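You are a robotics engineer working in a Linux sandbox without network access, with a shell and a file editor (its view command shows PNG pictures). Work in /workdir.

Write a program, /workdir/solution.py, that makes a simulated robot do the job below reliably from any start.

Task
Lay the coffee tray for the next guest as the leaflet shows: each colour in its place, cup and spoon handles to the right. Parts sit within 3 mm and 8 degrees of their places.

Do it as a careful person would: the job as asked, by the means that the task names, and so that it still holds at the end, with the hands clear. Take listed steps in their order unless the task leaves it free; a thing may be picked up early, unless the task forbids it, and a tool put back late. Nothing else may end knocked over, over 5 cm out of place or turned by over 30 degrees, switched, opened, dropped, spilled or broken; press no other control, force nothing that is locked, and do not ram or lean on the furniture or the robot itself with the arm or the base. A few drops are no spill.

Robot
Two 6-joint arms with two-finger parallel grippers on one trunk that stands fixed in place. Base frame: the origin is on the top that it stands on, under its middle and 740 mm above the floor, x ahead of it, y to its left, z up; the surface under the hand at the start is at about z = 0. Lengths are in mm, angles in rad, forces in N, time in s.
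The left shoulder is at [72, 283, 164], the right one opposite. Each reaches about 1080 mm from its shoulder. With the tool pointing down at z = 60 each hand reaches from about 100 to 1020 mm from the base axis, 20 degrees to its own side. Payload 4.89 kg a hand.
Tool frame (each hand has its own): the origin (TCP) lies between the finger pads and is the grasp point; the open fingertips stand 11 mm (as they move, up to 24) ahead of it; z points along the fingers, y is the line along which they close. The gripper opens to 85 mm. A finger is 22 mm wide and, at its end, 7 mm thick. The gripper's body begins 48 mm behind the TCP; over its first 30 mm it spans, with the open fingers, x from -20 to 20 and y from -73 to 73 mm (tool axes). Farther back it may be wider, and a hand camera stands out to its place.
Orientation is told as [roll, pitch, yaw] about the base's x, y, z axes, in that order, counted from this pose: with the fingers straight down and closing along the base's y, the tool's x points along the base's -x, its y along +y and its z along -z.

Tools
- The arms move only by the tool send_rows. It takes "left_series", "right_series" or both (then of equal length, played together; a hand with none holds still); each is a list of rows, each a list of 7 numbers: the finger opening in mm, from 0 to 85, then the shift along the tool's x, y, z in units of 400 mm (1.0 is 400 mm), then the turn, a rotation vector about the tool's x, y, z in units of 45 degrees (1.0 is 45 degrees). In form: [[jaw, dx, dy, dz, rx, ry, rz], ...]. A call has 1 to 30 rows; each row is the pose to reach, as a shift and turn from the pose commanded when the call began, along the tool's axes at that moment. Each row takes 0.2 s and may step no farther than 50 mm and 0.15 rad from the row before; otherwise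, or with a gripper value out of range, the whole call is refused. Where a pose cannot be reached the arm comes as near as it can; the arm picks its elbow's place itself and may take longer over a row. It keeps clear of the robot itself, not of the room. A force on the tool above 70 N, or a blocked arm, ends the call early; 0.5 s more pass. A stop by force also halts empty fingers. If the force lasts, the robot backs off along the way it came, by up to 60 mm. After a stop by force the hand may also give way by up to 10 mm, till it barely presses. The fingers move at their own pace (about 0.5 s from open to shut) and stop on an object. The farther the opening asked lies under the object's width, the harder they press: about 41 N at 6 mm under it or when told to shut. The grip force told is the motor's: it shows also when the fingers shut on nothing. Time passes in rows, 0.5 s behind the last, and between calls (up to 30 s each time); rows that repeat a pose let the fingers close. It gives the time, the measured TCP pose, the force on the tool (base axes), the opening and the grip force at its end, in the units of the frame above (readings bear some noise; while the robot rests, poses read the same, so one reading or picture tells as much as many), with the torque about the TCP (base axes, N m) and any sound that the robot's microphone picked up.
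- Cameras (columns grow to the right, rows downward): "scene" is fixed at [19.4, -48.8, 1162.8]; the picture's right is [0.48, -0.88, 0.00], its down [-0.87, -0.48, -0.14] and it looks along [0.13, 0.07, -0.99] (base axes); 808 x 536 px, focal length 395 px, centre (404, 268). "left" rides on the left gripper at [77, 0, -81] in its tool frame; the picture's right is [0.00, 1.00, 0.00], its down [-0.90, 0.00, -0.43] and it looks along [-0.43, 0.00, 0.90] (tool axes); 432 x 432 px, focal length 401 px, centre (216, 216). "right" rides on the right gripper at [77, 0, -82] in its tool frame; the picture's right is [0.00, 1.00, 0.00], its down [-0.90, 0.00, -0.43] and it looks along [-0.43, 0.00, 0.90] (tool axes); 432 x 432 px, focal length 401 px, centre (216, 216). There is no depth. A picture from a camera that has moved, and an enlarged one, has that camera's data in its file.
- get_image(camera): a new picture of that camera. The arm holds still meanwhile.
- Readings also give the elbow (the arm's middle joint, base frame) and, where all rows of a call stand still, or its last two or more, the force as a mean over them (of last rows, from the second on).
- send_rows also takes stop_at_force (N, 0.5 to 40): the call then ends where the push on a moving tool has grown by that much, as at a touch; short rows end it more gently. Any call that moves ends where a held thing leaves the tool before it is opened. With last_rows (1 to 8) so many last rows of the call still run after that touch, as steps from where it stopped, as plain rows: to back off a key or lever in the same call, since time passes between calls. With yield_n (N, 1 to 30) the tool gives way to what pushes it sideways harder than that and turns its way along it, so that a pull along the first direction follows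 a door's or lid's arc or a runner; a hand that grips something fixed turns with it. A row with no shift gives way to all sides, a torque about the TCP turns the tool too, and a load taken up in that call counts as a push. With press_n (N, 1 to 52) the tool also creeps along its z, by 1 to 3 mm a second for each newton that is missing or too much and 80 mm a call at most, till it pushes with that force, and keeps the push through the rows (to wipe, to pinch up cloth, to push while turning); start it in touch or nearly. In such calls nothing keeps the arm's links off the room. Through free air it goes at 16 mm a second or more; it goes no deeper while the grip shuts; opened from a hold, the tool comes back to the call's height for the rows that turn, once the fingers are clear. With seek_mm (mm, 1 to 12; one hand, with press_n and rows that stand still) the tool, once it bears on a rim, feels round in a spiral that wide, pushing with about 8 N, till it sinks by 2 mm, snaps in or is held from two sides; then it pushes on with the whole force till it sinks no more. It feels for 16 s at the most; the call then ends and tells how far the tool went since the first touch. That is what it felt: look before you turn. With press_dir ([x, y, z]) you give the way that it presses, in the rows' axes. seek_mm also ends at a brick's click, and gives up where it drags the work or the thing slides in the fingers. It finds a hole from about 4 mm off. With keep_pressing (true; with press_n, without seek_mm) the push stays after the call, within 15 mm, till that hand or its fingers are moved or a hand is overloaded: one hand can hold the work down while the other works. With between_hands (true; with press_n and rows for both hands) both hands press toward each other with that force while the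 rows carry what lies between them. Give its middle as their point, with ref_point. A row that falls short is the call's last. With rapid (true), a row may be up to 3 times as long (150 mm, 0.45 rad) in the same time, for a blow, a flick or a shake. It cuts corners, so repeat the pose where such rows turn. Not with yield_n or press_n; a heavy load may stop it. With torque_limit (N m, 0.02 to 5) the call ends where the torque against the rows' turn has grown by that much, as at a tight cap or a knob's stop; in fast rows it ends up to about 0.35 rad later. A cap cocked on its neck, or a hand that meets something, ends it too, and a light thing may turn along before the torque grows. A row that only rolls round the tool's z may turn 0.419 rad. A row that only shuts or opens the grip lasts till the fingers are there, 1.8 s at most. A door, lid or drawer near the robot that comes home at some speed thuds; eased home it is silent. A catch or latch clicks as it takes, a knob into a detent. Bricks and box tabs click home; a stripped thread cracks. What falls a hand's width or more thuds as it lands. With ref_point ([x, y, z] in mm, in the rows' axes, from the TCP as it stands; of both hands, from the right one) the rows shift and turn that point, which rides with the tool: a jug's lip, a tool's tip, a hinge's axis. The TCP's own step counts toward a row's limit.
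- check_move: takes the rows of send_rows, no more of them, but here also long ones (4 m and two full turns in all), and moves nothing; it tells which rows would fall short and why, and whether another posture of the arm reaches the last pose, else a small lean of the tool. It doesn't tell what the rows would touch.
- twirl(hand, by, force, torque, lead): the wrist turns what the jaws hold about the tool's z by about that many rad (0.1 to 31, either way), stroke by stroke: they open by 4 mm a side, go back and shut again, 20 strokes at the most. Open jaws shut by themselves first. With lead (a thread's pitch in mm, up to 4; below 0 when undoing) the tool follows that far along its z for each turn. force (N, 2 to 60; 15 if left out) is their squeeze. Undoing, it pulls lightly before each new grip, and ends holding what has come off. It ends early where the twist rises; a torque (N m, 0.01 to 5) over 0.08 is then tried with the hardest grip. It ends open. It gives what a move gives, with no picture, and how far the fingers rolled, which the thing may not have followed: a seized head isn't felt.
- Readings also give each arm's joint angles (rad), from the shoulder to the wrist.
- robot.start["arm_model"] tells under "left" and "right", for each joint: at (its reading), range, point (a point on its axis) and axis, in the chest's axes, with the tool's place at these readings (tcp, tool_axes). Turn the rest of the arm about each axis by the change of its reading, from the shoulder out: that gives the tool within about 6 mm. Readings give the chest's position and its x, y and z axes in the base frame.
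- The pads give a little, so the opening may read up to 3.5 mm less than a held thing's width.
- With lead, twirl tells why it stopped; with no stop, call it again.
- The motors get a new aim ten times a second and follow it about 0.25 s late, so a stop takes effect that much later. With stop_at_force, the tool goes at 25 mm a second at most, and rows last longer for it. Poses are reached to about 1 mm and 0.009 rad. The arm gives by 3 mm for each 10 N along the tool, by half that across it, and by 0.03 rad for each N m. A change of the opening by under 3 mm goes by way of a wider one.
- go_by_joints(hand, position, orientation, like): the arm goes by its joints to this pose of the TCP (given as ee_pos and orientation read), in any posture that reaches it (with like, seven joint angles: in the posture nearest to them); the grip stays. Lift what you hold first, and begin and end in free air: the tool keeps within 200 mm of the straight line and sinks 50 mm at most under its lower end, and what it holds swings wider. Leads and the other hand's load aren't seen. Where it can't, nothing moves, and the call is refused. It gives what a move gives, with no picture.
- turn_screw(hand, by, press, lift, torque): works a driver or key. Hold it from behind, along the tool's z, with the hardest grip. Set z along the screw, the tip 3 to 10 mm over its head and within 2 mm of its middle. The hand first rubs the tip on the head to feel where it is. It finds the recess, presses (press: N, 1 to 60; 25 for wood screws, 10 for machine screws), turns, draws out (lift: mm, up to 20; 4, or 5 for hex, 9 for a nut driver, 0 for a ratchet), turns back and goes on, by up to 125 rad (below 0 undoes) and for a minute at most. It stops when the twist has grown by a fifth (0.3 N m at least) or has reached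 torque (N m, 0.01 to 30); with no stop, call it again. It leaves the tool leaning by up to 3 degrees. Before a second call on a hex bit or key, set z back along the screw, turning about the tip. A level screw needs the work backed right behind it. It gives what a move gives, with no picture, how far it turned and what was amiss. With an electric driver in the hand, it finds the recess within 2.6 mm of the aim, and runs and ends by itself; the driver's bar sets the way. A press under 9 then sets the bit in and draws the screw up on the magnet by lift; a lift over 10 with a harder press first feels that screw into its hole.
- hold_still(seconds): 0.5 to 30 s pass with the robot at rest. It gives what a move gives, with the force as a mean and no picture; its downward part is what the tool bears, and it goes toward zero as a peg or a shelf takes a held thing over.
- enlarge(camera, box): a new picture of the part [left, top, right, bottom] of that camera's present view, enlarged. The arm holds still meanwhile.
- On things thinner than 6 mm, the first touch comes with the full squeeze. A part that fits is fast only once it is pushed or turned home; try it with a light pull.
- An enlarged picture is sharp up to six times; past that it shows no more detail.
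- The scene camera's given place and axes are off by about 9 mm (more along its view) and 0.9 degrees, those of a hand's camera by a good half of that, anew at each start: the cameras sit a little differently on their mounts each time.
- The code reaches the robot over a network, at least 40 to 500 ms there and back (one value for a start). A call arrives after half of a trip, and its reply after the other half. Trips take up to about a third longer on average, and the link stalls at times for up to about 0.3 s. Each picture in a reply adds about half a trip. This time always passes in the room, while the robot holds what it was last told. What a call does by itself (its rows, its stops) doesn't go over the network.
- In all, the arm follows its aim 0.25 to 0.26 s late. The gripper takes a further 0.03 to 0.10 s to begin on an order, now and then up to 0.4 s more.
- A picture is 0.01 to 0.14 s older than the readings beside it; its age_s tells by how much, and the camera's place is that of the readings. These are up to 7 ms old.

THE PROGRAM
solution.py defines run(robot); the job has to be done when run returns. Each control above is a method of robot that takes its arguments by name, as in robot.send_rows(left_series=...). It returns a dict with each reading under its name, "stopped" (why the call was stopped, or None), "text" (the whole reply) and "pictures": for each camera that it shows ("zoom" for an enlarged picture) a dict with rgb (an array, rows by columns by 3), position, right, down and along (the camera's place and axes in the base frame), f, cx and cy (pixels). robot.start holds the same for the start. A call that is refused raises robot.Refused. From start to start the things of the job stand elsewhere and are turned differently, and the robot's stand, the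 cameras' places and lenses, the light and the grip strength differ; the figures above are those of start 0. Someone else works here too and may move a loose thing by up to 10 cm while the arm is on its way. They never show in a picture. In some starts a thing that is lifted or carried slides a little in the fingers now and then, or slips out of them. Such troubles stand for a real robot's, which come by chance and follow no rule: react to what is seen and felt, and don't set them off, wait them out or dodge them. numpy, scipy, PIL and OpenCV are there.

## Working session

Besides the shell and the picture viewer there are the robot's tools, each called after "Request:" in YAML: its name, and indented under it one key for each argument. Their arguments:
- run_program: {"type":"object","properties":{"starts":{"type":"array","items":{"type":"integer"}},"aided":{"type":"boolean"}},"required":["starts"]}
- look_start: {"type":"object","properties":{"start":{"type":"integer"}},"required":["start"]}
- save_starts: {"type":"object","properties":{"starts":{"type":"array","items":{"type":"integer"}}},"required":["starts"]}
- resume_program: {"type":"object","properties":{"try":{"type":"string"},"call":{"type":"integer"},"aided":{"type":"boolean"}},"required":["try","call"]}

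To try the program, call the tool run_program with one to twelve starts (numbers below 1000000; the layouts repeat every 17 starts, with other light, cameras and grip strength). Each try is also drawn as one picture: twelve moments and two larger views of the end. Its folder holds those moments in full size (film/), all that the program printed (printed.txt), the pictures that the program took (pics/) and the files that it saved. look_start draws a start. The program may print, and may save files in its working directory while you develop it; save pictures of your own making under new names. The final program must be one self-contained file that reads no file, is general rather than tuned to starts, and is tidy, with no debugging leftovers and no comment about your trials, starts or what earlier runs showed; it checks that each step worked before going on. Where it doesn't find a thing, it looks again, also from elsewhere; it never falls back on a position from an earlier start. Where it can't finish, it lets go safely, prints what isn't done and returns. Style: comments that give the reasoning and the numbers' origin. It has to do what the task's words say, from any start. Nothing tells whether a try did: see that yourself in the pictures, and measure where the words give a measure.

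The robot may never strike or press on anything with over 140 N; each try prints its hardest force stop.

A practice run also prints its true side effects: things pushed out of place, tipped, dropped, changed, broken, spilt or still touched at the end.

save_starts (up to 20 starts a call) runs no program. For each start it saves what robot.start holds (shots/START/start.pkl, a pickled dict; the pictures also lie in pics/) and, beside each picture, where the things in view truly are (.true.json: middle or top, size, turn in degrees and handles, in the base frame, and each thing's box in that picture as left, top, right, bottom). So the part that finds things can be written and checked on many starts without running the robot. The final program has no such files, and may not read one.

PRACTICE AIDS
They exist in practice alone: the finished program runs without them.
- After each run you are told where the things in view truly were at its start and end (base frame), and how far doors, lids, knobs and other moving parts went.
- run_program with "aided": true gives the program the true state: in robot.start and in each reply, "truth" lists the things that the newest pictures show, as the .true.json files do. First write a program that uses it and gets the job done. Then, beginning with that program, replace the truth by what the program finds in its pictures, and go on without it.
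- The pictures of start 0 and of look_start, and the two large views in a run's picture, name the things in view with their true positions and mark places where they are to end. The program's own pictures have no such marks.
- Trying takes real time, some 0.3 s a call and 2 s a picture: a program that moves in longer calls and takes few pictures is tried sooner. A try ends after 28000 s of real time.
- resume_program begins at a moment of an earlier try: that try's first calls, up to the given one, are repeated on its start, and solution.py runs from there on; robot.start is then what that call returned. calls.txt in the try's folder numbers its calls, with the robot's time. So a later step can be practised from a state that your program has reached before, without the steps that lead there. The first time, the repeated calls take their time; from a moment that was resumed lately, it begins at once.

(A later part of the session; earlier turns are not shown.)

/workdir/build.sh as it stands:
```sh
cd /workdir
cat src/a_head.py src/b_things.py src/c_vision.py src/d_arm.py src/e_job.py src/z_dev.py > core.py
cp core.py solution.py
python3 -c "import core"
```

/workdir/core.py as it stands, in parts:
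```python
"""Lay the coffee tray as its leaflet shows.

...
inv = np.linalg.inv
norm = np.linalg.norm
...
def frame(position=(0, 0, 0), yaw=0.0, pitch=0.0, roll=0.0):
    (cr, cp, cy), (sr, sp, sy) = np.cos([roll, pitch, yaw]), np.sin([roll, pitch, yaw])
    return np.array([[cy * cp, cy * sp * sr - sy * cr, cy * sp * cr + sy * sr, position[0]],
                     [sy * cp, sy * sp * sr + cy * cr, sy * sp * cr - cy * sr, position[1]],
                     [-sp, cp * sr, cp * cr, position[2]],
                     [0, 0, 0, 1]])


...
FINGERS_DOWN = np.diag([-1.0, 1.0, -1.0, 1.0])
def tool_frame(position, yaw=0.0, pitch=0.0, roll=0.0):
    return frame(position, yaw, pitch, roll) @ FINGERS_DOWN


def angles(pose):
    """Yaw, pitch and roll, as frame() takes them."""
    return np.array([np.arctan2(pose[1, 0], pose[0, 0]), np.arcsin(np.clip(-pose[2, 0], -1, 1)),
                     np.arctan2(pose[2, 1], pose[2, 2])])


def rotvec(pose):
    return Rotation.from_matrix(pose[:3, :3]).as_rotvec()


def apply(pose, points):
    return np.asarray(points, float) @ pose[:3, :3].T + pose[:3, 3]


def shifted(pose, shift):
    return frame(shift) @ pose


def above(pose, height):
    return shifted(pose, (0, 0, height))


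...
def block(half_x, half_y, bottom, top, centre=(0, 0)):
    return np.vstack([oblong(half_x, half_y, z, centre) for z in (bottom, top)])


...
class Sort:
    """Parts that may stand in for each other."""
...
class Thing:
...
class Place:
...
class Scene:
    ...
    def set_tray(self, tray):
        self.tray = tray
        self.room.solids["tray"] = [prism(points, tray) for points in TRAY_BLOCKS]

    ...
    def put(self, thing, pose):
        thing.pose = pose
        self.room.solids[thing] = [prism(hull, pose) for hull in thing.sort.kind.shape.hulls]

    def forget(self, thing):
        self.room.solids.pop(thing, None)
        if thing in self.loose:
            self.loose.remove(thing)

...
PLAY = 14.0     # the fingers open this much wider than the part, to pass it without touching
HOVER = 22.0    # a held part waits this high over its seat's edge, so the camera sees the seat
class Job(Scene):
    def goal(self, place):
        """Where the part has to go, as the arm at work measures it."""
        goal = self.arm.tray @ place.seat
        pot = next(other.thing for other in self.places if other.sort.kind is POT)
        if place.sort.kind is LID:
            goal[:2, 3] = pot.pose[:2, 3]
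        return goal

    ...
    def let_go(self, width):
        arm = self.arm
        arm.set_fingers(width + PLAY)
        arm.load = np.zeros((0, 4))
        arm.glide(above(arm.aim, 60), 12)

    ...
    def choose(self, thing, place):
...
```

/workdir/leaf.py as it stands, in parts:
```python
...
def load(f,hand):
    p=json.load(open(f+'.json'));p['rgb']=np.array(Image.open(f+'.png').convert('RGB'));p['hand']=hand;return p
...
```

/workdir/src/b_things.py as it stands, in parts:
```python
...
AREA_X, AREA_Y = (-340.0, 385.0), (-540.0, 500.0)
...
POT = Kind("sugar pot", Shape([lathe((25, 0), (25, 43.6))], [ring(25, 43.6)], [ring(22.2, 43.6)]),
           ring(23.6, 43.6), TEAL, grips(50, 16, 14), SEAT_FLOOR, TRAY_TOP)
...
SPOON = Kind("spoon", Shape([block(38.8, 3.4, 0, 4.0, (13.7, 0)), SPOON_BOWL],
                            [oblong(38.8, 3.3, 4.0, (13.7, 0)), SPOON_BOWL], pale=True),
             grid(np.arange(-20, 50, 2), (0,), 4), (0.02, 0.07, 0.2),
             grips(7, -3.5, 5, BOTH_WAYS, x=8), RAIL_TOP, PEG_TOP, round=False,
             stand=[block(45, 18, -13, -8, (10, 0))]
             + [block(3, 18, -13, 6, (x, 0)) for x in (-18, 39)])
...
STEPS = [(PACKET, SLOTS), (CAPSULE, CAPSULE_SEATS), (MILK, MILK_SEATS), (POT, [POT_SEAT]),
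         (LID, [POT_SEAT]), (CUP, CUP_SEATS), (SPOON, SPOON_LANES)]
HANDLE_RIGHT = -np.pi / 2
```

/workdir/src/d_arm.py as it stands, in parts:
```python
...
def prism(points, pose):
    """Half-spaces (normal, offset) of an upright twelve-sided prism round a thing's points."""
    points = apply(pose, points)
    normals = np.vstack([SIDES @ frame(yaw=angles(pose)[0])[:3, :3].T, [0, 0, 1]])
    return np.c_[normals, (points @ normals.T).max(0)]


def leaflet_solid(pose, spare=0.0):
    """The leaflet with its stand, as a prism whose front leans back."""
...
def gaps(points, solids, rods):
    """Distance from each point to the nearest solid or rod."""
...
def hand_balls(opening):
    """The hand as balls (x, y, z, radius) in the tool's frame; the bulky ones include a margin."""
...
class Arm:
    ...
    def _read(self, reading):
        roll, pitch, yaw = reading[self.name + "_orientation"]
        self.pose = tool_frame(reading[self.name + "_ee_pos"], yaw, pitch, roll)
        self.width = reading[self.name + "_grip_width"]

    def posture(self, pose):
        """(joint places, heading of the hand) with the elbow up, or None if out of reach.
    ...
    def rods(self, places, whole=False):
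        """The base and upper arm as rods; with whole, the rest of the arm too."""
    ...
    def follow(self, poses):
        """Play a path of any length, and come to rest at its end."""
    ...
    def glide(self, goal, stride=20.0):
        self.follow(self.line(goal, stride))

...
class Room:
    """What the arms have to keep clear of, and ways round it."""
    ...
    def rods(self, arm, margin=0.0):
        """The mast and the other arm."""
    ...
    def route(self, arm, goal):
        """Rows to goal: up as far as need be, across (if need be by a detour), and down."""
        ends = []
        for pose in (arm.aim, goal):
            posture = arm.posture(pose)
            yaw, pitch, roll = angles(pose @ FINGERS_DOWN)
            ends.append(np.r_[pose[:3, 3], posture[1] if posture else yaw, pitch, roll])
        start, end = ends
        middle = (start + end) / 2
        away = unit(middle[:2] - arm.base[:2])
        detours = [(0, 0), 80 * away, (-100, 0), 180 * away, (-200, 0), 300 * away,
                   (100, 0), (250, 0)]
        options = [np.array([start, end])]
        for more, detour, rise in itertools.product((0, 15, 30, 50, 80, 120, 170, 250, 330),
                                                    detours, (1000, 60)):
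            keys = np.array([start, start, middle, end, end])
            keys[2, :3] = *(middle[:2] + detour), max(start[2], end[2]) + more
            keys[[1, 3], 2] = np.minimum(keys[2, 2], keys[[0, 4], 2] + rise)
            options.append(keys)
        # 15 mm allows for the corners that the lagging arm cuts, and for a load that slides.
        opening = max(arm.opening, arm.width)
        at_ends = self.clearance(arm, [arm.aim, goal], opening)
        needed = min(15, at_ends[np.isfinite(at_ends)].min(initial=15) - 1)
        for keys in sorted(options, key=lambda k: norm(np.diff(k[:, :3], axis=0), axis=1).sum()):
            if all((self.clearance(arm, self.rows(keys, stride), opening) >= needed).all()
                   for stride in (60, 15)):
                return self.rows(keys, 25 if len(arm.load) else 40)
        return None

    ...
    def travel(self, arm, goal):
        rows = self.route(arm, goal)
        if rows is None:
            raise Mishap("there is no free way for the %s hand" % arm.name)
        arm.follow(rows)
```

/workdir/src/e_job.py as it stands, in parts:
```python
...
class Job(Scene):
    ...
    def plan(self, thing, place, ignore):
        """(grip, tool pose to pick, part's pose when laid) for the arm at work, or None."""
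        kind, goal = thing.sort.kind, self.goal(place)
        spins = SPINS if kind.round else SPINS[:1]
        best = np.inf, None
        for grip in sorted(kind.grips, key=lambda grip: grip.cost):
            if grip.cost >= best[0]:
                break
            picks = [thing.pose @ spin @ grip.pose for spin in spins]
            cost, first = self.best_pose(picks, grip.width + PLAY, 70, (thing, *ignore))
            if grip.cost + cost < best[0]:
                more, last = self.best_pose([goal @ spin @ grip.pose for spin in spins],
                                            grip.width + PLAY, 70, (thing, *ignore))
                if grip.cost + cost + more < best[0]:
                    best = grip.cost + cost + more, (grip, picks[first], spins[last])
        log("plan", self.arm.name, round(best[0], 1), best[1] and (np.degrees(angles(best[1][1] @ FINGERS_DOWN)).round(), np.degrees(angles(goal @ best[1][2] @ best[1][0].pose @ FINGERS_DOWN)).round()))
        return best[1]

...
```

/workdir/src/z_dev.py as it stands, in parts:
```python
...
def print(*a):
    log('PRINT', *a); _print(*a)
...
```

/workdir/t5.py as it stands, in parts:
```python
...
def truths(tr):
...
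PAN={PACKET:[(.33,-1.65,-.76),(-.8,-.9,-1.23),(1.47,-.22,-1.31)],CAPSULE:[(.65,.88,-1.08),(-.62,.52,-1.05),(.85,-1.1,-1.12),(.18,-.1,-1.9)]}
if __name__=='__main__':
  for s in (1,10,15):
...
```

```bash
cd /workdir && cat > t10.py <<'E'
from t5 import *
import json,core
class Fake:
    class Refused(Exception): pass
    def __init__(s,start):
        s.start=start;s.r={k:v for k,v in start.items()};s.rows=0
    def send_rows(s,**kw):
        for n in('left','right'):
            if n+'_series' in kw:
                r,p,y=s.r[n+'_orientation'];P=tool_frame(s.r[n+'_ee_pos'],y,p,r);prev=np.eye(4)
                for row in kw[n+'_series']:
                    row=np.array(row);st=np.eye(4);st[:3,3]=row[1:4]*400;st[:3,:3]=Rotation.from_rotvec(row[4:]*np.pi/4).as_matrix()
                    assert norm(st[:3,3]-prev[:3,3])<50 and norm(rotvec(inv(prev)@st))<.15;prev=st;s.rows+=1
                P=P@st;y,p,r=angles(P@FINGERS_DOWN);s.r[n+'_ee_pos']=P[:3,3];s.r[n+'_orientation']=[r,p,y];s.r[n+'_grip_width']=row[0]
        s.r['stopped']=None;return s.r
def world(s):
    th=[]
    for c in('scene','left','right'):
        for t in json.load(open('shots/%d/pics/000_%s.true.json'%(s,c)))['things']:
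            if not any(u['name']==t['name'] and u['centre']==t['centre'] for u in th): th.append(t)
    return th
def setup(s):
    rb=Fake(pickle.load(open('shots/%d/start.pkl'%s,'rb')));job=Job(rb);th=world(s)
    tr=[t for t in th if t['name']=='coffee tray'][0];tray=frame((*tr['centre'][:2],0));job.set_tray(tray)
    lf=[t for t in th if t['name']=='leaflet'][0];lp=frame((*lf['centre'][:2],0),np.radians(lf['yaw']+90))@frame((-96.5,0,0))
    job.room.solids['leaflet']=[leaflet_solid(lp)]
    job.room.solids["wall"] = [prism(block(100, 3000, 0, 3000, (AREA_X[1] + 100, 0)), tray)]
    job.room.solids["beyond"] = [prism(block(500, 500, 0, height, (0, AREA_Y[1] + 500 + gap)), tray) for gap, height in ((5, 115), (180, 320))]
    for a in job.arms:
        a.glide(shifted(a.pose, (-60, 0, 400 - a.pose[2, 3])), 40)
        if norm(tray[:2,3]-a.base[:2])<800: a.tray=tray
    T=truths(th)
    for kind,seats in STEPS:
        so=Sort(kind,None)
        for x,y in seats: job.places.append(Place(kind.name,so,frame((x,y,kind.floor),HANDLE_RIGHT)))
        for k,p in T:
            if k is kind:
                if k is SPOON: p[2,3]=13
                t=Thing(so,p);job.loose.append(t);job.put(t,p);job.room.solids.setdefault("stands", []).extend(prism(q,p) for q in kind.stand)
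    return rb,job
if __name__=='__main__':
  last=[None];core.log=lambda *a:last.__setitem__(0,a)
  for s in map(int,sys.argv[1:]):
    rb,job=setup(s);out=[];t0=time.time()
    for pl in job.places:
        c=[t for t in job.loose if t.sort is pl.sort]
        if not c:
            if pl.sort.kind is POT: pl.thing=Thing(pl.sort,job.tray@pl.seat)
            out.append(pl.name[:3]+'?');continue
        t=c[0];k=t.sort.kind
        try:
            grip,pose,spin=job.choose(t,pl);arm=job.arm;arm.opening=grip.width+PLAY
            job.room.travel(arm,above(pose,70));arm.glide(pose);arm.opening=arm.width=grip.width;held=inv(pose)@t.pose
            arm.load=np.c_[apply(held,k.points),np.zeros(len(k.points))];job.forget(t);arm.glide(above(pose,22+max((q[:,2].max() for q in k.stand),default=0)))
            G=job.goal(pl)@spin@inv(held);r=job.room.route(arm,above(G,k.brim-k.floor+HOVER))
            hi=max((q@held)[2,3] for q in r);arm.follow(r);arm.glide(G);pl.thing=t;job.put(t,G@held);job.let_go(grip.width)
            out.append('%s:%s c%.0f p%.0f h%.0f n%d'%(pl.name[:3],arm.name[0],last[0][2],last[0][3][0][1],hi,len(r)))
        except (Mishap,TypeError) as e:
            out.append('%s:FAIL(%s %s)'%(pl.name,e,t.pose[:2,3]));job.forget(t);job.arm.load=np.zeros((0,4));job.arm.glide(above(job.arm.aim,80))
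            if k is POT: pl.thing=t
    print(s,'%.0fs'%(time.time()-t0),' | '.join(out))
E
(python3 t10.py 0 1 2 3 4 5 6 7 8 > a.out 2>&1 &  python3 t10.py 9 10 11 12 13 14 15 16 > b.out 2>&1; wait); cat a.out b.out
```

```text
0 7s tea:r c1 p-0 h58 n19 | tea:r c1 p-0 h58 n16 | tea:r c1 p-0 h58 n14 | cap:r c0 p-0 h55 n29 | cap:r c0 p-0 h55 n19 | cap:r c0 p-0 h55 n15 | cap? | mil:r c3 p15 h55 n17 | milk pot:FAIL('NoneType' object is not iterable [ 316. -344.]) | sug:l c3 p15 h55 n21 | lid:l c0 p-0 h90 n26 | cup:l c1 p-0 h55 n13 | cup:l c2 p-0 h90 n33 | spo:l c7 p30 h84 n20 | spo:l c10 p30 h84 n20
1 3s tea:r c1 p-0 h58 n21 | tea:r c1 p-0 h58 n16 | tea:r c1 p-0 h58 n14 | cap:r c0 p-0 h55 n19 | cap:r c0 p-0 h55 n26 | cap:r c3 p15 h40 n25 | cap? | mil:r c3 p15 h55 n23 | mil? | sug:l c3 p15 h55 n26 | lid:l c0 p-0 h75 n19 | cup:l c2 p-0 h40 n25 | cup:l c0 p-0 h90 n19 | spo? | spo?
2 4s tea:r c1 p-0 h58 n19 | tea:r c1 p-0 h58 n16 | tea:r c1 p-0 h58 n14 | cap:r c0 p-0 h55 n29 | cap:r c3 p15 h40 n24 | cap:l c0 p-0 h40 n15 | cap:r c0 p-0 h55 n23 | mil:r c0 p-0 h40 n17 | mil? | sugar pot:FAIL(there is no free way for the left hand [ 75. 299.]) | lid:l c7 p30 h75 n10 | cup:l c1 p-0 h40 n7 | cup:l c2 p-0 h90 n21 | spo:l c4 p15 h84 n20 | spo:l c3 p-0 h54 n19
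3 7s tea:r c1 p-0 h58 n19 | tea:r c1 p-0 h58 n16 | tea:r c1 p-0 h58 n14 | cap:r c0 p-0 h40 n21 | cap:r c0 p-0 h55 n23 | cap:r c0 p-0 h55 n22 | cap? | mil:r c3 p15 h40 n18 | milk pot:FAIL('NoneType' object is not iterable [ 490. -406.]) | sug:l c4 p-15 h120 n27 | lid:l c0 p-0 h90 n24 | cup:l c2 p-0 h40 n25 | cup:l c2 p-0 h90 n37 | spo:l c4 p15 h84 n20 | spo:l c3 p-0 h54 n19
Traceback (most recent call last):
  File "/workdir/t10.py", line 44, in <module>
    rb,job=setup(s);out=[];t0=time.time()
           ~~~~~^^^
  File "/workdir/t10.py", line 24, in setup
    tr=[t for t in th if t['name']=='coffee tray'][0];tray=frame((*tr['centre'][:2],0));job.set_tray(tray)
       ~~~~~~~~~~~~~~~~~~~~~~~~~~~~~~~~~~~~~~~~~~~^^^
IndexError: list index out of range
Traceback (most recent call last):
  File "/workdir/t10.py", line 44, in <module>
    rb,job=setup(s);out=[];t0=time.time()
           ~~~~~^^^
  File "/workdir/t10.py", line 24, in setup
    tr=[t for t in th if t['name']=='coffee tray'][0];tray=frame((*tr['centre'][:2],0));job.set_tray(tray)
       ~~~~~~~~~~~~~~~~~~~~~~~~~~~~~~~~~~~~~~~~~~~^^^
IndexError: list index out of range
```

```bash
cd /workdir && python3 - <<'E'
s=open('t10.py').read()
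s=s.replace("""tr=[t for t in th if t['name']=='coffee tray'][0];""","""tr=[t for t in th if t['name']=='coffee tray']
    if not tr:
        p=[t['centre'] for t in th if t['name']=='tea packet'];sp=[t['centre'] for t in th if t['name']=='espresso spoon']
        c=(np.mean(p,0)[:2]-(22,-330)) if len(p)==3 else (np.mean(sp,0)[:2]-(-81,273));tr=[{'centre':c}]
    tr=tr[0];""").replace("""lf=[t for t in th if t['name']=='leaflet'][0];""","""lf=([t for t in th if t['name']=='leaflet']+[{'centre':tray[:2,3]+(250,0),'yaw':-90}])[0];""")
open('t10.py','w').write(s)
E
cat > t11.py <<'E'
from t10 import *
core.log=lambda *a:None
def why(job,arm,pose,opening):
    room=job.room;balls=np.vstack([hand_balls(opening),arm.load]);po=arm.posture(pose)
    if not po: return 'unreachable'
    pl=po[0];hand=apply(pose,balls[:,:3]);body=np.vstack([hand,pl[4:],np.linspace(pl[2],pl[3],6)]);rad=np.r_[balls[:,3],[58]*8]
    res=[]
    for o,g in room.solids.items():
        d=gaps(body,g,[])-rad;res.append((d.min().round(1),o if isinstance(o,str) else o.sort.kind.name,int(d.argmin())))
    for i,r in enumerate(room.rods(arm,30)):
        d=gaps(body,[],[r])-rad;res.append((d.min().round(1),'rod%d'%i,int(d.argmin())))
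    for i,r in enumerate(arm.rods(pl)):
        d=gaps(hand,[],[r])-balls[:,3];res.append((d.min().round(1),'own%d'%i,int(d.argmin())))
    return [(float(a),b,c) for a,b,c in sorted(res)[:2]]
orig=Room.route
def route(self,arm,goal):
    r=orig(self,arm,goal)
    if r is None:
        print('NO ROUTE',arm.name,arm.aim[:3,3],np.degrees(angles(arm.aim@FINGERS_DOWN)),goal[:3,3],np.degrees(angles(goal@FINGERS_DOWN)))
        for p in(arm.aim,goal):
            for h in(0,15,40,100,200): print('   ',h,why(job,arm,above(p,h),max(arm.opening,arm.width)))
    return r
Room.route=route
src=open('t10.py').read().split("if __name__=='__main__':")[1]
exec('if 1:'+src)
E
python3 t11.py 0 2
```

```text
NO ROUTE right [ 316.   -344.     58.91] [14.  0. -0.] [303.   -51.    76.91] [-150.   -0.    0.]
    0 [(37.1, 'stands', 24), (59.7, 'own1', 0)]
    15 [(38.1, 'stands', 23), (59.2, 'own1', 0)]
    40 [(53.0, 'stands', 43), (61.7, 'own1', 0)]
    100 [(82.1, 'own1', 0), (97.0, 'own2', 0)]
    200 [(147.0, 'own1', 0), (155.2, 'own2', 0)]
    0 unreachable
    15 unreachable
    40 unreachable
    100 unreachable
    200 unreachable
0 11s tea:r c1 p-0 h58 n19 | tea:r c1 p-0 h58 n16 | tea:r c1 p-0 h58 n14 | cap:r c0 p-0 h55 n29 | cap:r c0 p-0 h55 n19 | cap:r c0 p-0 h55 n15 | cap? | mil:r c3 p15 h55 n17 | milk pot:FAIL('NoneType' object is not iterable [ 316. -344.]) | sug:l c3 p15 h55 n21 | lid:l c0 p-0 h90 n26 | cup:l c1 p-0 h55 n13 | cup:l c2 p-0 h90 n33 | spo:l c7 p30 h84 n20 | spo:l c10 p30 h84 n20
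NO ROUTE left [192.44 818.67 450.  ] [71.62 -0.    0.  ] [ 74.57 295.53 109.69] [ 83. -30.   0.]
    0 [(112.1, 'beyond', 6), (296.8, 'own2', 0)]
    15 [(127.1, 'beyond', 6), (296.1, 'own2', 0)]
    40 [(152.1, 'beyond', 6), (292.9, 'own2', 0)]
    100 [(212.1, 'beyond', 6), (273.4, 'own2', 0)]
    200 [(207.8, 'beyond', 40), (222.6, 'own2', 0)]
    0 [(14.9, 'own1', 34), (28.8, 'own0', 22)]
    15 [(11.0, 'own1', 34), (28.8, 'own0', 22)]
    40 [(9.7, 'own1', 34), (28.8, 'own0', 22)]
    100 [(15.6, 'own1', 22), (35.0, 'own0', 22)]
    200 [(85.4, 'own1', 30), (95.1, 'own0', 22)]
2 6s tea:r c1 p-0 h58 n19 | tea:r c1 p-0 h58 n16 | tea:r c1 p-0 h58 n14 | cap:r c0 p-0 h55 n29 | cap:r c3 p15 h40 n24 | cap:l c0 p-0 h40 n15 | cap:r c0 p-0 h55 n23 | mil:r c0 p-0 h40 n17 | mil? | sugar pot:FAIL(there is no free way for the left hand [ 75. 299.]) | lid:l c7 p30 h75 n10 | cup:l c1 p-0 h40 n7 | cup:l c2 p-0 h90 n21 | spo:l c4 p15 h84 n20 | spo:l c3 p-0 h54 n19
```

```bash
cd /workdir && python3 - <<'E'
def edit(p,*pairs):
    s=open(p).read()
    for a,b in zip(pairs[::2],pairs[1::2]):
        assert a in s,a
        s=s.replace(a,b)
    open(p,'w').write(s)
open('ed.py','w').write('''def edit(p,*pairs):
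    s=open(p).read()
    for a,b in zip(pairs[::2],pairs[1::2]):
        assert s.count(a)==1,(s.count(a),a)
        s=s.replace(a,b)
    open(p,'w').write(s)
def cut(p,a,b,new):
    s=open(p).read();i=s.index(a);j=s.index(b,i) if b else len(s)
    open(p,'w').write(s[:i]+new+s[j:])
''')
edit('src/e_job.py',"(grip, picks[first], spins[last])","(grip, picks[first], spins[last] @ inv(spins[first]))",
"goal @ best[1][2] @ best[1][0].pose @ FINGERS_DOWN","goal @ best[1][2] @ inv(thing.pose) @ best[1][1] @ FINGERS_DOWN")
edit('src/d_arm.py','''        needed = min(15, at_ends[np.isfinite(at_ends)].min(initial=15) - 1)
        for keys in sorted(options, key=lambda k: norm(np.diff(k[:, :3], axis=0), axis=1).sum()):
            if all(''','''        options.sort(key=lambda keys: norm(np.diff(keys[:, :3], axis=0), axis=1).sum())
        for needed, keys in itertools.product((15, 7), options):
            needed = min(needed, at_ends[np.isfinite(at_ends)].min(initial=np.inf) - 1)
            if all(''')
E
sh build.sh; (python3 t11.py 0 1 2 3 4 5 6 7 8 > a.out 2>&1 &  python3 t11.py 9 10 11 12 13 14 15 16 > b.out 2>&1; wait); cat a.out b.out | sed 's/p-0 //g; s/ n[0-9]*//g; s/c[0-2] //g'
```

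```text
0 6s tea:r h58 | tea:r h58 | tea:r h58 | cap:r h55 | cap:r h55 | cap:r h55 | cap? | mil:r c3 p15 h55 | mil:r h40 | sug:l c3 p15 h55 | lid:l h105 | cup:l h55 | cup:l h90 | spo:l c7 p30 h84 | spo:l c10 p30 h84
1 3s tea:r h58 | tea:r h58 | tea:r h58 | cap:r h40 | cap:r h55 | cap:r c3 p15 h40 | cap? | mil:r c3 p15 h55 | mil? | sug:l c3 p15 h55 | lid:l h75 | cup:l h55 | cup:l h120 | spo? | spo?
2 8s tea:r h58 | tea:r h58 | tea:r h58 | cap:r h40 | cap:r c3 p15 h55 | cap:l h40 | cap:r h55 | mil:r h40 | mil? | sug:l c8 p-30 h55 | lid:l c3 p15 h75 | cup:l h40 | cup:l h90 | spo:l c4 p15 h84 | spo:l c3 h84
3 5s tea:r h58 | tea:r h58 | tea:r h58 | cap:r h40 | cap:r h55 | cap:r h55 | cap? | mil:r c3 p15 h55 | mil:r h40 | sug:l c4 p-15 h120 | lid:l h105 | cup:l h40 | cup:l h90 | spo:l c4 p15 h84 | spo:l c3 h84
4 8s tea:r h58 | tea:r h58 | tea:r h58 | cap:r c8 p-15 h40 | cap:r h40 | cap:r c3 p15 h55 | cap:r h40 | mil:r c3 p15 h55 | mil:r h55 | sug:l h120 | lid:l h105 | cup:l h55 | cup:l c3 h90 | spo:l h84 | spo:l c3 h84
5 4s tea:r h58 | tea:r h58 | tea:r h58 | cap:r h55 | cap:r h40 | cap:r h55 | cap:r c7 p30 h55 | mil:r c3 p15 h55 | mil:r h40 | sug:l h55 | lid:l h105 | cup:l h55 | cup:l c3 h90 | spo:l c4 p15 h84 | spo:l c3 h84
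6 6s tea:r h58 | tea:r h58 | tea:r h58 | cap:r h40 | cap:r h55 | cap:l h40 | cap:r h40 | mil:r h55 | mil:r c4 p-15 h90 | sug:l h120 | lid:l h105 | cup:l h40 | cup:l c3 h90 | spo:l c4 p15 h84 | spo:l c6 p15 h84
7 4s tea:r h58 | tea:r h58 | tea:r h58 | cap:r h40 | cap:r h40 | cap:r h55 | cap:r h40 | mil:r c4 p15 h55 | mil:r h40 | sug:l h55 | lid:l c3 p15 h75 | cup:l h55 | cup:l h90 | spo:l c4 p15 h84 | spo:l c3 h84
8 4s tea:r h58 | tea:r h58 | tea:r h58 | cap:r h55 | cap:r c3 p15 h55 | cap:r h55 | cap:r c3 p15 h40 | mil:r h55 | mil:r h55 | sug:l h120 | lid:l h105 | cup:l h40 | cup:l h90 | spo:l c4 p15 h84 | spo:l c4 h84
9 8s tea:r h58 | tea:r h58 | tea:r h58 | cap:r h40 | cap:r h40 | cap:r h70 | cap:r h55 | mil:r c3 p15 h55 | mil:r h55 | sug:r c3 p15 h120 | lid:r h105 | cup:r c7 p15 h55 | cup:r c5 p-15 h90 | spo? | spo?
10 7s tea:r h58 | tea:r h58 | tea:r h58 | cap:r c3 p15 h55 | cap:r h55 | cap:r h55 | cap:r c5 p-15 h55 | mil:r h40 | mil:r h40 | sug:l c7 p30 h55 | lid:l h105 | cup:l h55 | cup:l h90 | spo:l c4 p15 h84 | spo:l c3 h84
11 4s tea:r h58 | tea:r h58 | tea:r h58 | cap:r c3 p15 h55 | cap:r h55 | cap:r h40 | cap:r c3 p15 h55 | mil:r h40 | mil:r h55 | sug:l h120 | lid:l h105 | cup:l h40 | cup? | spo? | spo?
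12 5s tea:r h58 | tea:r h58 | tea:r h58 | cap:r h55 | cap:r c4 p15 h55 | cap:r h55 | cap? | mil:r h40 | mil:r h40 | sug:l c3 p15 h55 | lid:l h105 | cup:l c5 p15 h55 | cup? | spo:l h54 | spo:l c3 h84
13 4s tea:r h58 | tea:r h58 | tea:r h58 | cap:r h40 | cap:r h55 | cap:r h55 | cap:r c3 p15 h55 | mil:r h40 | mil? | sug:l h55 | lid:l h105 | cup:l c10 p15 h55 | cup? | spo:l h54 | spo?
14 7s tea:r h58 | tea:r h58 | tea:r h58 | cap:r h40 | cap:r h55 | cap? | cap? | mil:r h55 | mil:r h55 | sug:l h120 | lid:l h155 | cup:l h40 | cup:l h90 | spo:l c4 p15 h84 | spo:l c3 h84
15 5s tea:r h58 | tea:r h58 | tea:r h58 | cap:r h90 | cap:r c3 p15 h55 | cap:r h55 | cap:r h40 | mil:r c3 p15 h55 | mil? | sug:l h120 | lid? | cup:l h55 | cup:l c16 p-30 h90 | spo:l c7 p30 h84 | spo:l c9 p30 h84
16 4s tea:r h58 | tea:r h58 | tea:r h58 | cap:r h55 | cap:r h55 | cap? | cap? | mil:r c3 p15 h40 | mil:r h40 | sug:l h55 | lid:l h105 | cup:l h55 | cup:l h90 | spo:l h84 | spo:l c3 h84
```

Request:
run_program:
  starts: [1]
  aided: true

```text
start 1: the program ran to its end; ended at 175 s after 58 calls; force stops 0; side effects: none; picture: runs/009_start1/film.png
truly, at the start (base frame, mm): tea packet middle [328.0, -340.0, 38.0], turned -90.0 degrees; tea packet middle [373.0, -340.0, 38.0], turned -90.0 degrees; tea packet middle [283.0, -340.0, 38.0], turned -90.0 degrees; coffee capsule middle [347.0, -257.0, 15.0], turned -38.0 degrees; coffee capsule middle [465.0, -417.0, 15.0], turned 7.0 degrees; coffee capsule middle [219.0, -371.0, 15.0], turned -98.0 degrees; milk pot middle [209.0, -257.0, 14.0], turned -86.0 degrees; sugar pot middle [279.0, 373.0, 22.0], turned 167.0 degrees; sugar pot lid middle [12.0, 144.0, 14.0], turned 40.0 degrees; espresso cup middle [343.0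, 260.0, 28.0], turned 77.0 degrees; espresso cup middle [473.0, 261.0, 28.0], turned -30.0 degrees; leaflet middle [573.0, -24.0, 133.0], turned -88.0 degrees; coffee tray middle [306.0, -10.0, 19.0], turned -90.0 degrees
truly, at the end (base frame, mm): tea packet middle [328.0, -340.0, 38.0], turned -90.0 degrees; tea packet middle [373.0, -340.0, 38.0], turned -90.0 degrees; tea packet middle [283.0, -340.0, 38.0], turned -90.0 degrees; coffee capsule middle [347.0, -257.0, 15.0], turned -38.0 degrees; coffee capsule middle [465.0, -417.0, 15.0], turned 7.0 degrees; coffee capsule middle [417.0, -299.0, 15.0], turned -156.0 degrees; coffee capsule middle [219.0, -371.0, 15.0], turned -98.0 degrees; milk pot middle [209.0, -257.0, 14.0], turned -86.0 degrees; milk pot middle [76.0, -213.0, 14.0], turned -177.0 degrees; sugar pot middle [279.0, 373.0, 22.0], turned 167.0 degrees; sugar pot lid middle [12.0, 144.0, 14.0], turned 40.0 degrees; espresso cup middle [473.0, 261.0, 28.0], turned -30.0 degrees; espresso spoon middle [207.0, 263.0, 15.0], turned -90.0 degrees; light bulb middle [228.0, 725.0, 36.0], turned -90.0 degrees; opal tube middle [348.0, 725.0, 45.0], turned -90.0 degrees
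Traceback (most recent call last):
  File "solution.py", line 1487, in run
    _real_run(_Proxy(robot))
    ~~~~~~~~~^^^^^^^^^^^^^^^
  File "solution.py", line 1436, in run
    job.survey(480)
    ~~~~~~~~~~^^^^^
  File "solution.py", line 1212, in survey
    self.use(arm)
    ~~~~~~~~^^^^^
  File "solution.py", line 980, in use
    self.park(self.arms[1 - self.arms.index(arm)])
    ~~~~~~~~~^^^^^^^^^^^^^^^^^^^^^^^^^^^^^^^^^^^^^
  File "solution.py", line 976, in park
    raise Mishap("the %s arm cannot get out of the way" % arm.name)
<run_path>.Mishap: the right arm cannot get out of the way

real 202 cpu 75 views 27
```

```bash
cd /workdir && ls && wc -l src/*.py && cat runs/009_start1/dev.txt | cut -c1-260 | head -150
```

```text
a.out
b.out
ba.npy
ba.py
build.sh
core.py
dv.py
ed.py
leaf.py
mont.py
pics
prof.py
prof2.py
runs
shots
solution.py
src
src_old
start0
t1.py
t10.py
t11.py
t2.py
t3.py
t4.py
t5.out
t5.py
t6.py
t7.py
t8.py
t9.py
v
vis.py
x2.py
x3.py
x4.py
xlib.py
  115 src/a_head.py
  136 src/b_things.py
  376 src/c_vision.py
  304 src/d_arm.py
  512 src/e_job.py
  123 src/e_job0.py
   49 src/z_dev.py
 1615 total
   1.5    call 1 SAYS ["left joints allow a turn about the tool's z of: [3.491, -2.618]"]
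   3.2    call 2 SAYS ["right joints allow a turn about the tool's z of: [3.316, -2.618]"]
   8.5    call 3 SAYS ["left joints allow a turn about the tool's z of: [2.618, -3.316]"]
  11.6    call 4 SAYS ["right joints allow a turn about the tool's z of: [2.793, -3.316]"]
  11.6 tray 0.79 [307.06  -3.76   0.  ]
  20.9    call 6 SAYS ["right joints allow a turn about the tool's z of: [3.142, -2.793]"]
  24.7    call 8 SAYS ["right joints allow a turn about the tool's z of: [4.712, -1.396]"]
  28.1    call 10 SAYS ["right joints allow a turn about the tool's z of: [5.236, -0.698]"]
  32.9    call 12 SAYS ["right joints allow a turn about the tool's z of: [3.142, -2.793]"]
  35.3    call 14 SAYS ["right joints allow a turn about the tool's z of: [3.316, -2.793]"]
  39.5    call 16 SAYS ["right joints allow a turn about the tool's z of: [1.396, -4.538]"]
  39.5 right 6 0.89 [306.66  -9.68   0.37] -0.0005 [-3.09 -1.36  1.36] [-1.47 -3.92  2.78]
  42.8    call 18 SAYS ["right joints allow a turn about the tool's z of: [2.443, -3.665]"]
  42.8 leaflet 0.97 0.97 [573.53 -24.77   0.  ]
  42.8 tea packet [ 0.38 -1.82 -0.18]
  42.8 tea packet [-0.73 -0.89 -0.57]
  42.8 tea packet [ 1.59 -0.09 -0.65]
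  42.8 capsule [ 0.74  1.02 -0.43]
  42.8 capsule [-0.58  0.61 -0.4 ]
  42.8 capsule [ 0.92 -1.03 -0.46]
  42.8 capsule [ 0.22 -0.04 -1.24]
  50.1    call 21 SAYS ["right joints allow a turn about the tool's z of: [3.316, -2.618]"]
  55.8    call 22 SAYS ["left joints allow a turn about the tool's z of: [2.793, -3.142]"]
  59.4    call 24 SAYS ["left joints allow a turn about the tool's z of: [1.396, -4.712]"]
  62.8    call 26 SAYS ["left joints allow a turn about the tool's z of: [0.698, -5.236]"]
  67.5    call 28 SAYS ["left joints allow a turn about the tool's z of: [2.793, -3.142]"]
  69.9    call 30 SAYS ["left joints allow a turn about the tool's z of: [2.793, -3.142]"]
  74.1    call 32 SAYS ["left joints allow a turn about the tool's z of: [4.538, -1.396]"]
  74.1 left 6 0.83 [306.52  -9.25   0.26] -0.0005 [-0.75 -2.17  4.79] [ 7.23  6.63 -6.62]
  77.9    call 34 SAYS ["left joints allow a turn about the tool's z of: [3.491, -2.443]"]
  77.9 notice 15 [('cup', 0.61, 463, 267), ('cup', 0.58, 341, 249), ('suga', 0.37, 279, 373), ('spoo', 0.36, 243, 263)] 4
  85.5    call 36 SAYS ["left joints allow a turn about the tool's z of: [4.712, -1.222]"]
  85.5 notice 16 [('suga', 0.74, 280, 373), ('lid', 0.73, 12, 144), ('cup', 0.65, 341, 249)] 4
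  94.4    call 38 SAYS ["left joints allow a turn about the tool's z of: [3.142, -2.793]"]
  94.4 notice 17 [('cup', 0.53, 463, 267)] 4
 101.9    call 40 SAYS ["left joints allow a turn about the tool's z of: [4.014, -1.92]"]
 101.9 notice 18 [('lid', 0.76, 13, 144), ('milk', 0.69, 76, -213)] 5
 111.6    call 42 SAYS ["left joints allow a turn about the tool's z of: [2.618, -3.316]"]
 114.9    call 43 SAYS ["right joints allow a turn about the tool's z of: [3.491, -2.443]"]
 114.9 notice 19 [('caps', 0.82, 348, -258), ('caps', 0.77, 466, -418), ('milk', 0.7, 209, -258), ('tea ', 0.66, 283, -341), ('tea ', 0.57, 328, -341), ('tea ', 0.51, 373, -341), ('caps', 0.43, 418, -300)] 12
 123.7    call 45 SAYS ["right joints allow a turn about the tool's z of: [0.698, -5.411]"]
 123.7 notice 20 [('milk', 0.95, 76, -213), ('caps', 0.93, 220, -372), ('milk', 0.84, 209, -258)] 13
 132.4    call 47 SAYS ["right joints allow a turn about the tool's z of: [3.665, -2.269]"]
 132.4 notice 21 [] 13
 141.0    call 49 SAYS ["right joints allow a turn about the tool's z of: [1.222, -4.712]"]
 141.0 notice 22 [('caps', 0.69, 419, -299), ('caps', 0.65, 349, -257), ('tea ', 0.6, 373, -347), ('tea ', 0.57, 329, -340)] 13
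 150.7    call 51 SAYS ["right joints allow a turn about the tool's z of: [2.094, -3.84]"]
 150.7 notice 23 [('caps', 0.84, 466, -418), ('tea ', 0.66, 329, -340)] 13
 157.5    call 53 SAYS ["right joints allow a turn about the tool's z of: [3.491, -2.443]"]
 157.5 notice 24 [] 13
 167.7    call 55 SAYS ["right joints allow a turn about the tool's z of: [3.316, -2.618]"]
 167.7 notice 25 [('milk', 0.97, 76, -213), ('lid', 0.53, 12, 145)] 13
 174.5    call 57 SAYS ["right joints allow a turn about the tool's z of: [3.84, -2.094]"]
 174.5 notice 26 [('milk', 0.93, 76, -214), ('milk', 0.92, 209, -258)] 13
 174.5 Traceback (most recent call last):
  File "solution.py", line 1487, in run
    _real_run(_Proxy(robot))
    ~~~~~~~~~^^^^^^^^^^^^^^^
  File "solution.py", line 1436, in run
    job.survey(480)
    ~~~~~~~~~~^^^^^
  File "solution.py", line 1212, in survey
    self.use(arm)
    ~~~~~~~~^^^^^
  File "solution.py", line 980, in use
    self.park(self.arms[1 - self.arms.index(arm)])
    ~~~~~~~~~^^^^^^^^^^^^^^^^^^^^^^^^^^^^^^^^^^^^^
  File "solution.py", line 976, in park
    raise Mishap("the %s arm cannot get out of the way" % arm.name)
<run_path>.Mishap: the right arm cannot get out of the way
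```

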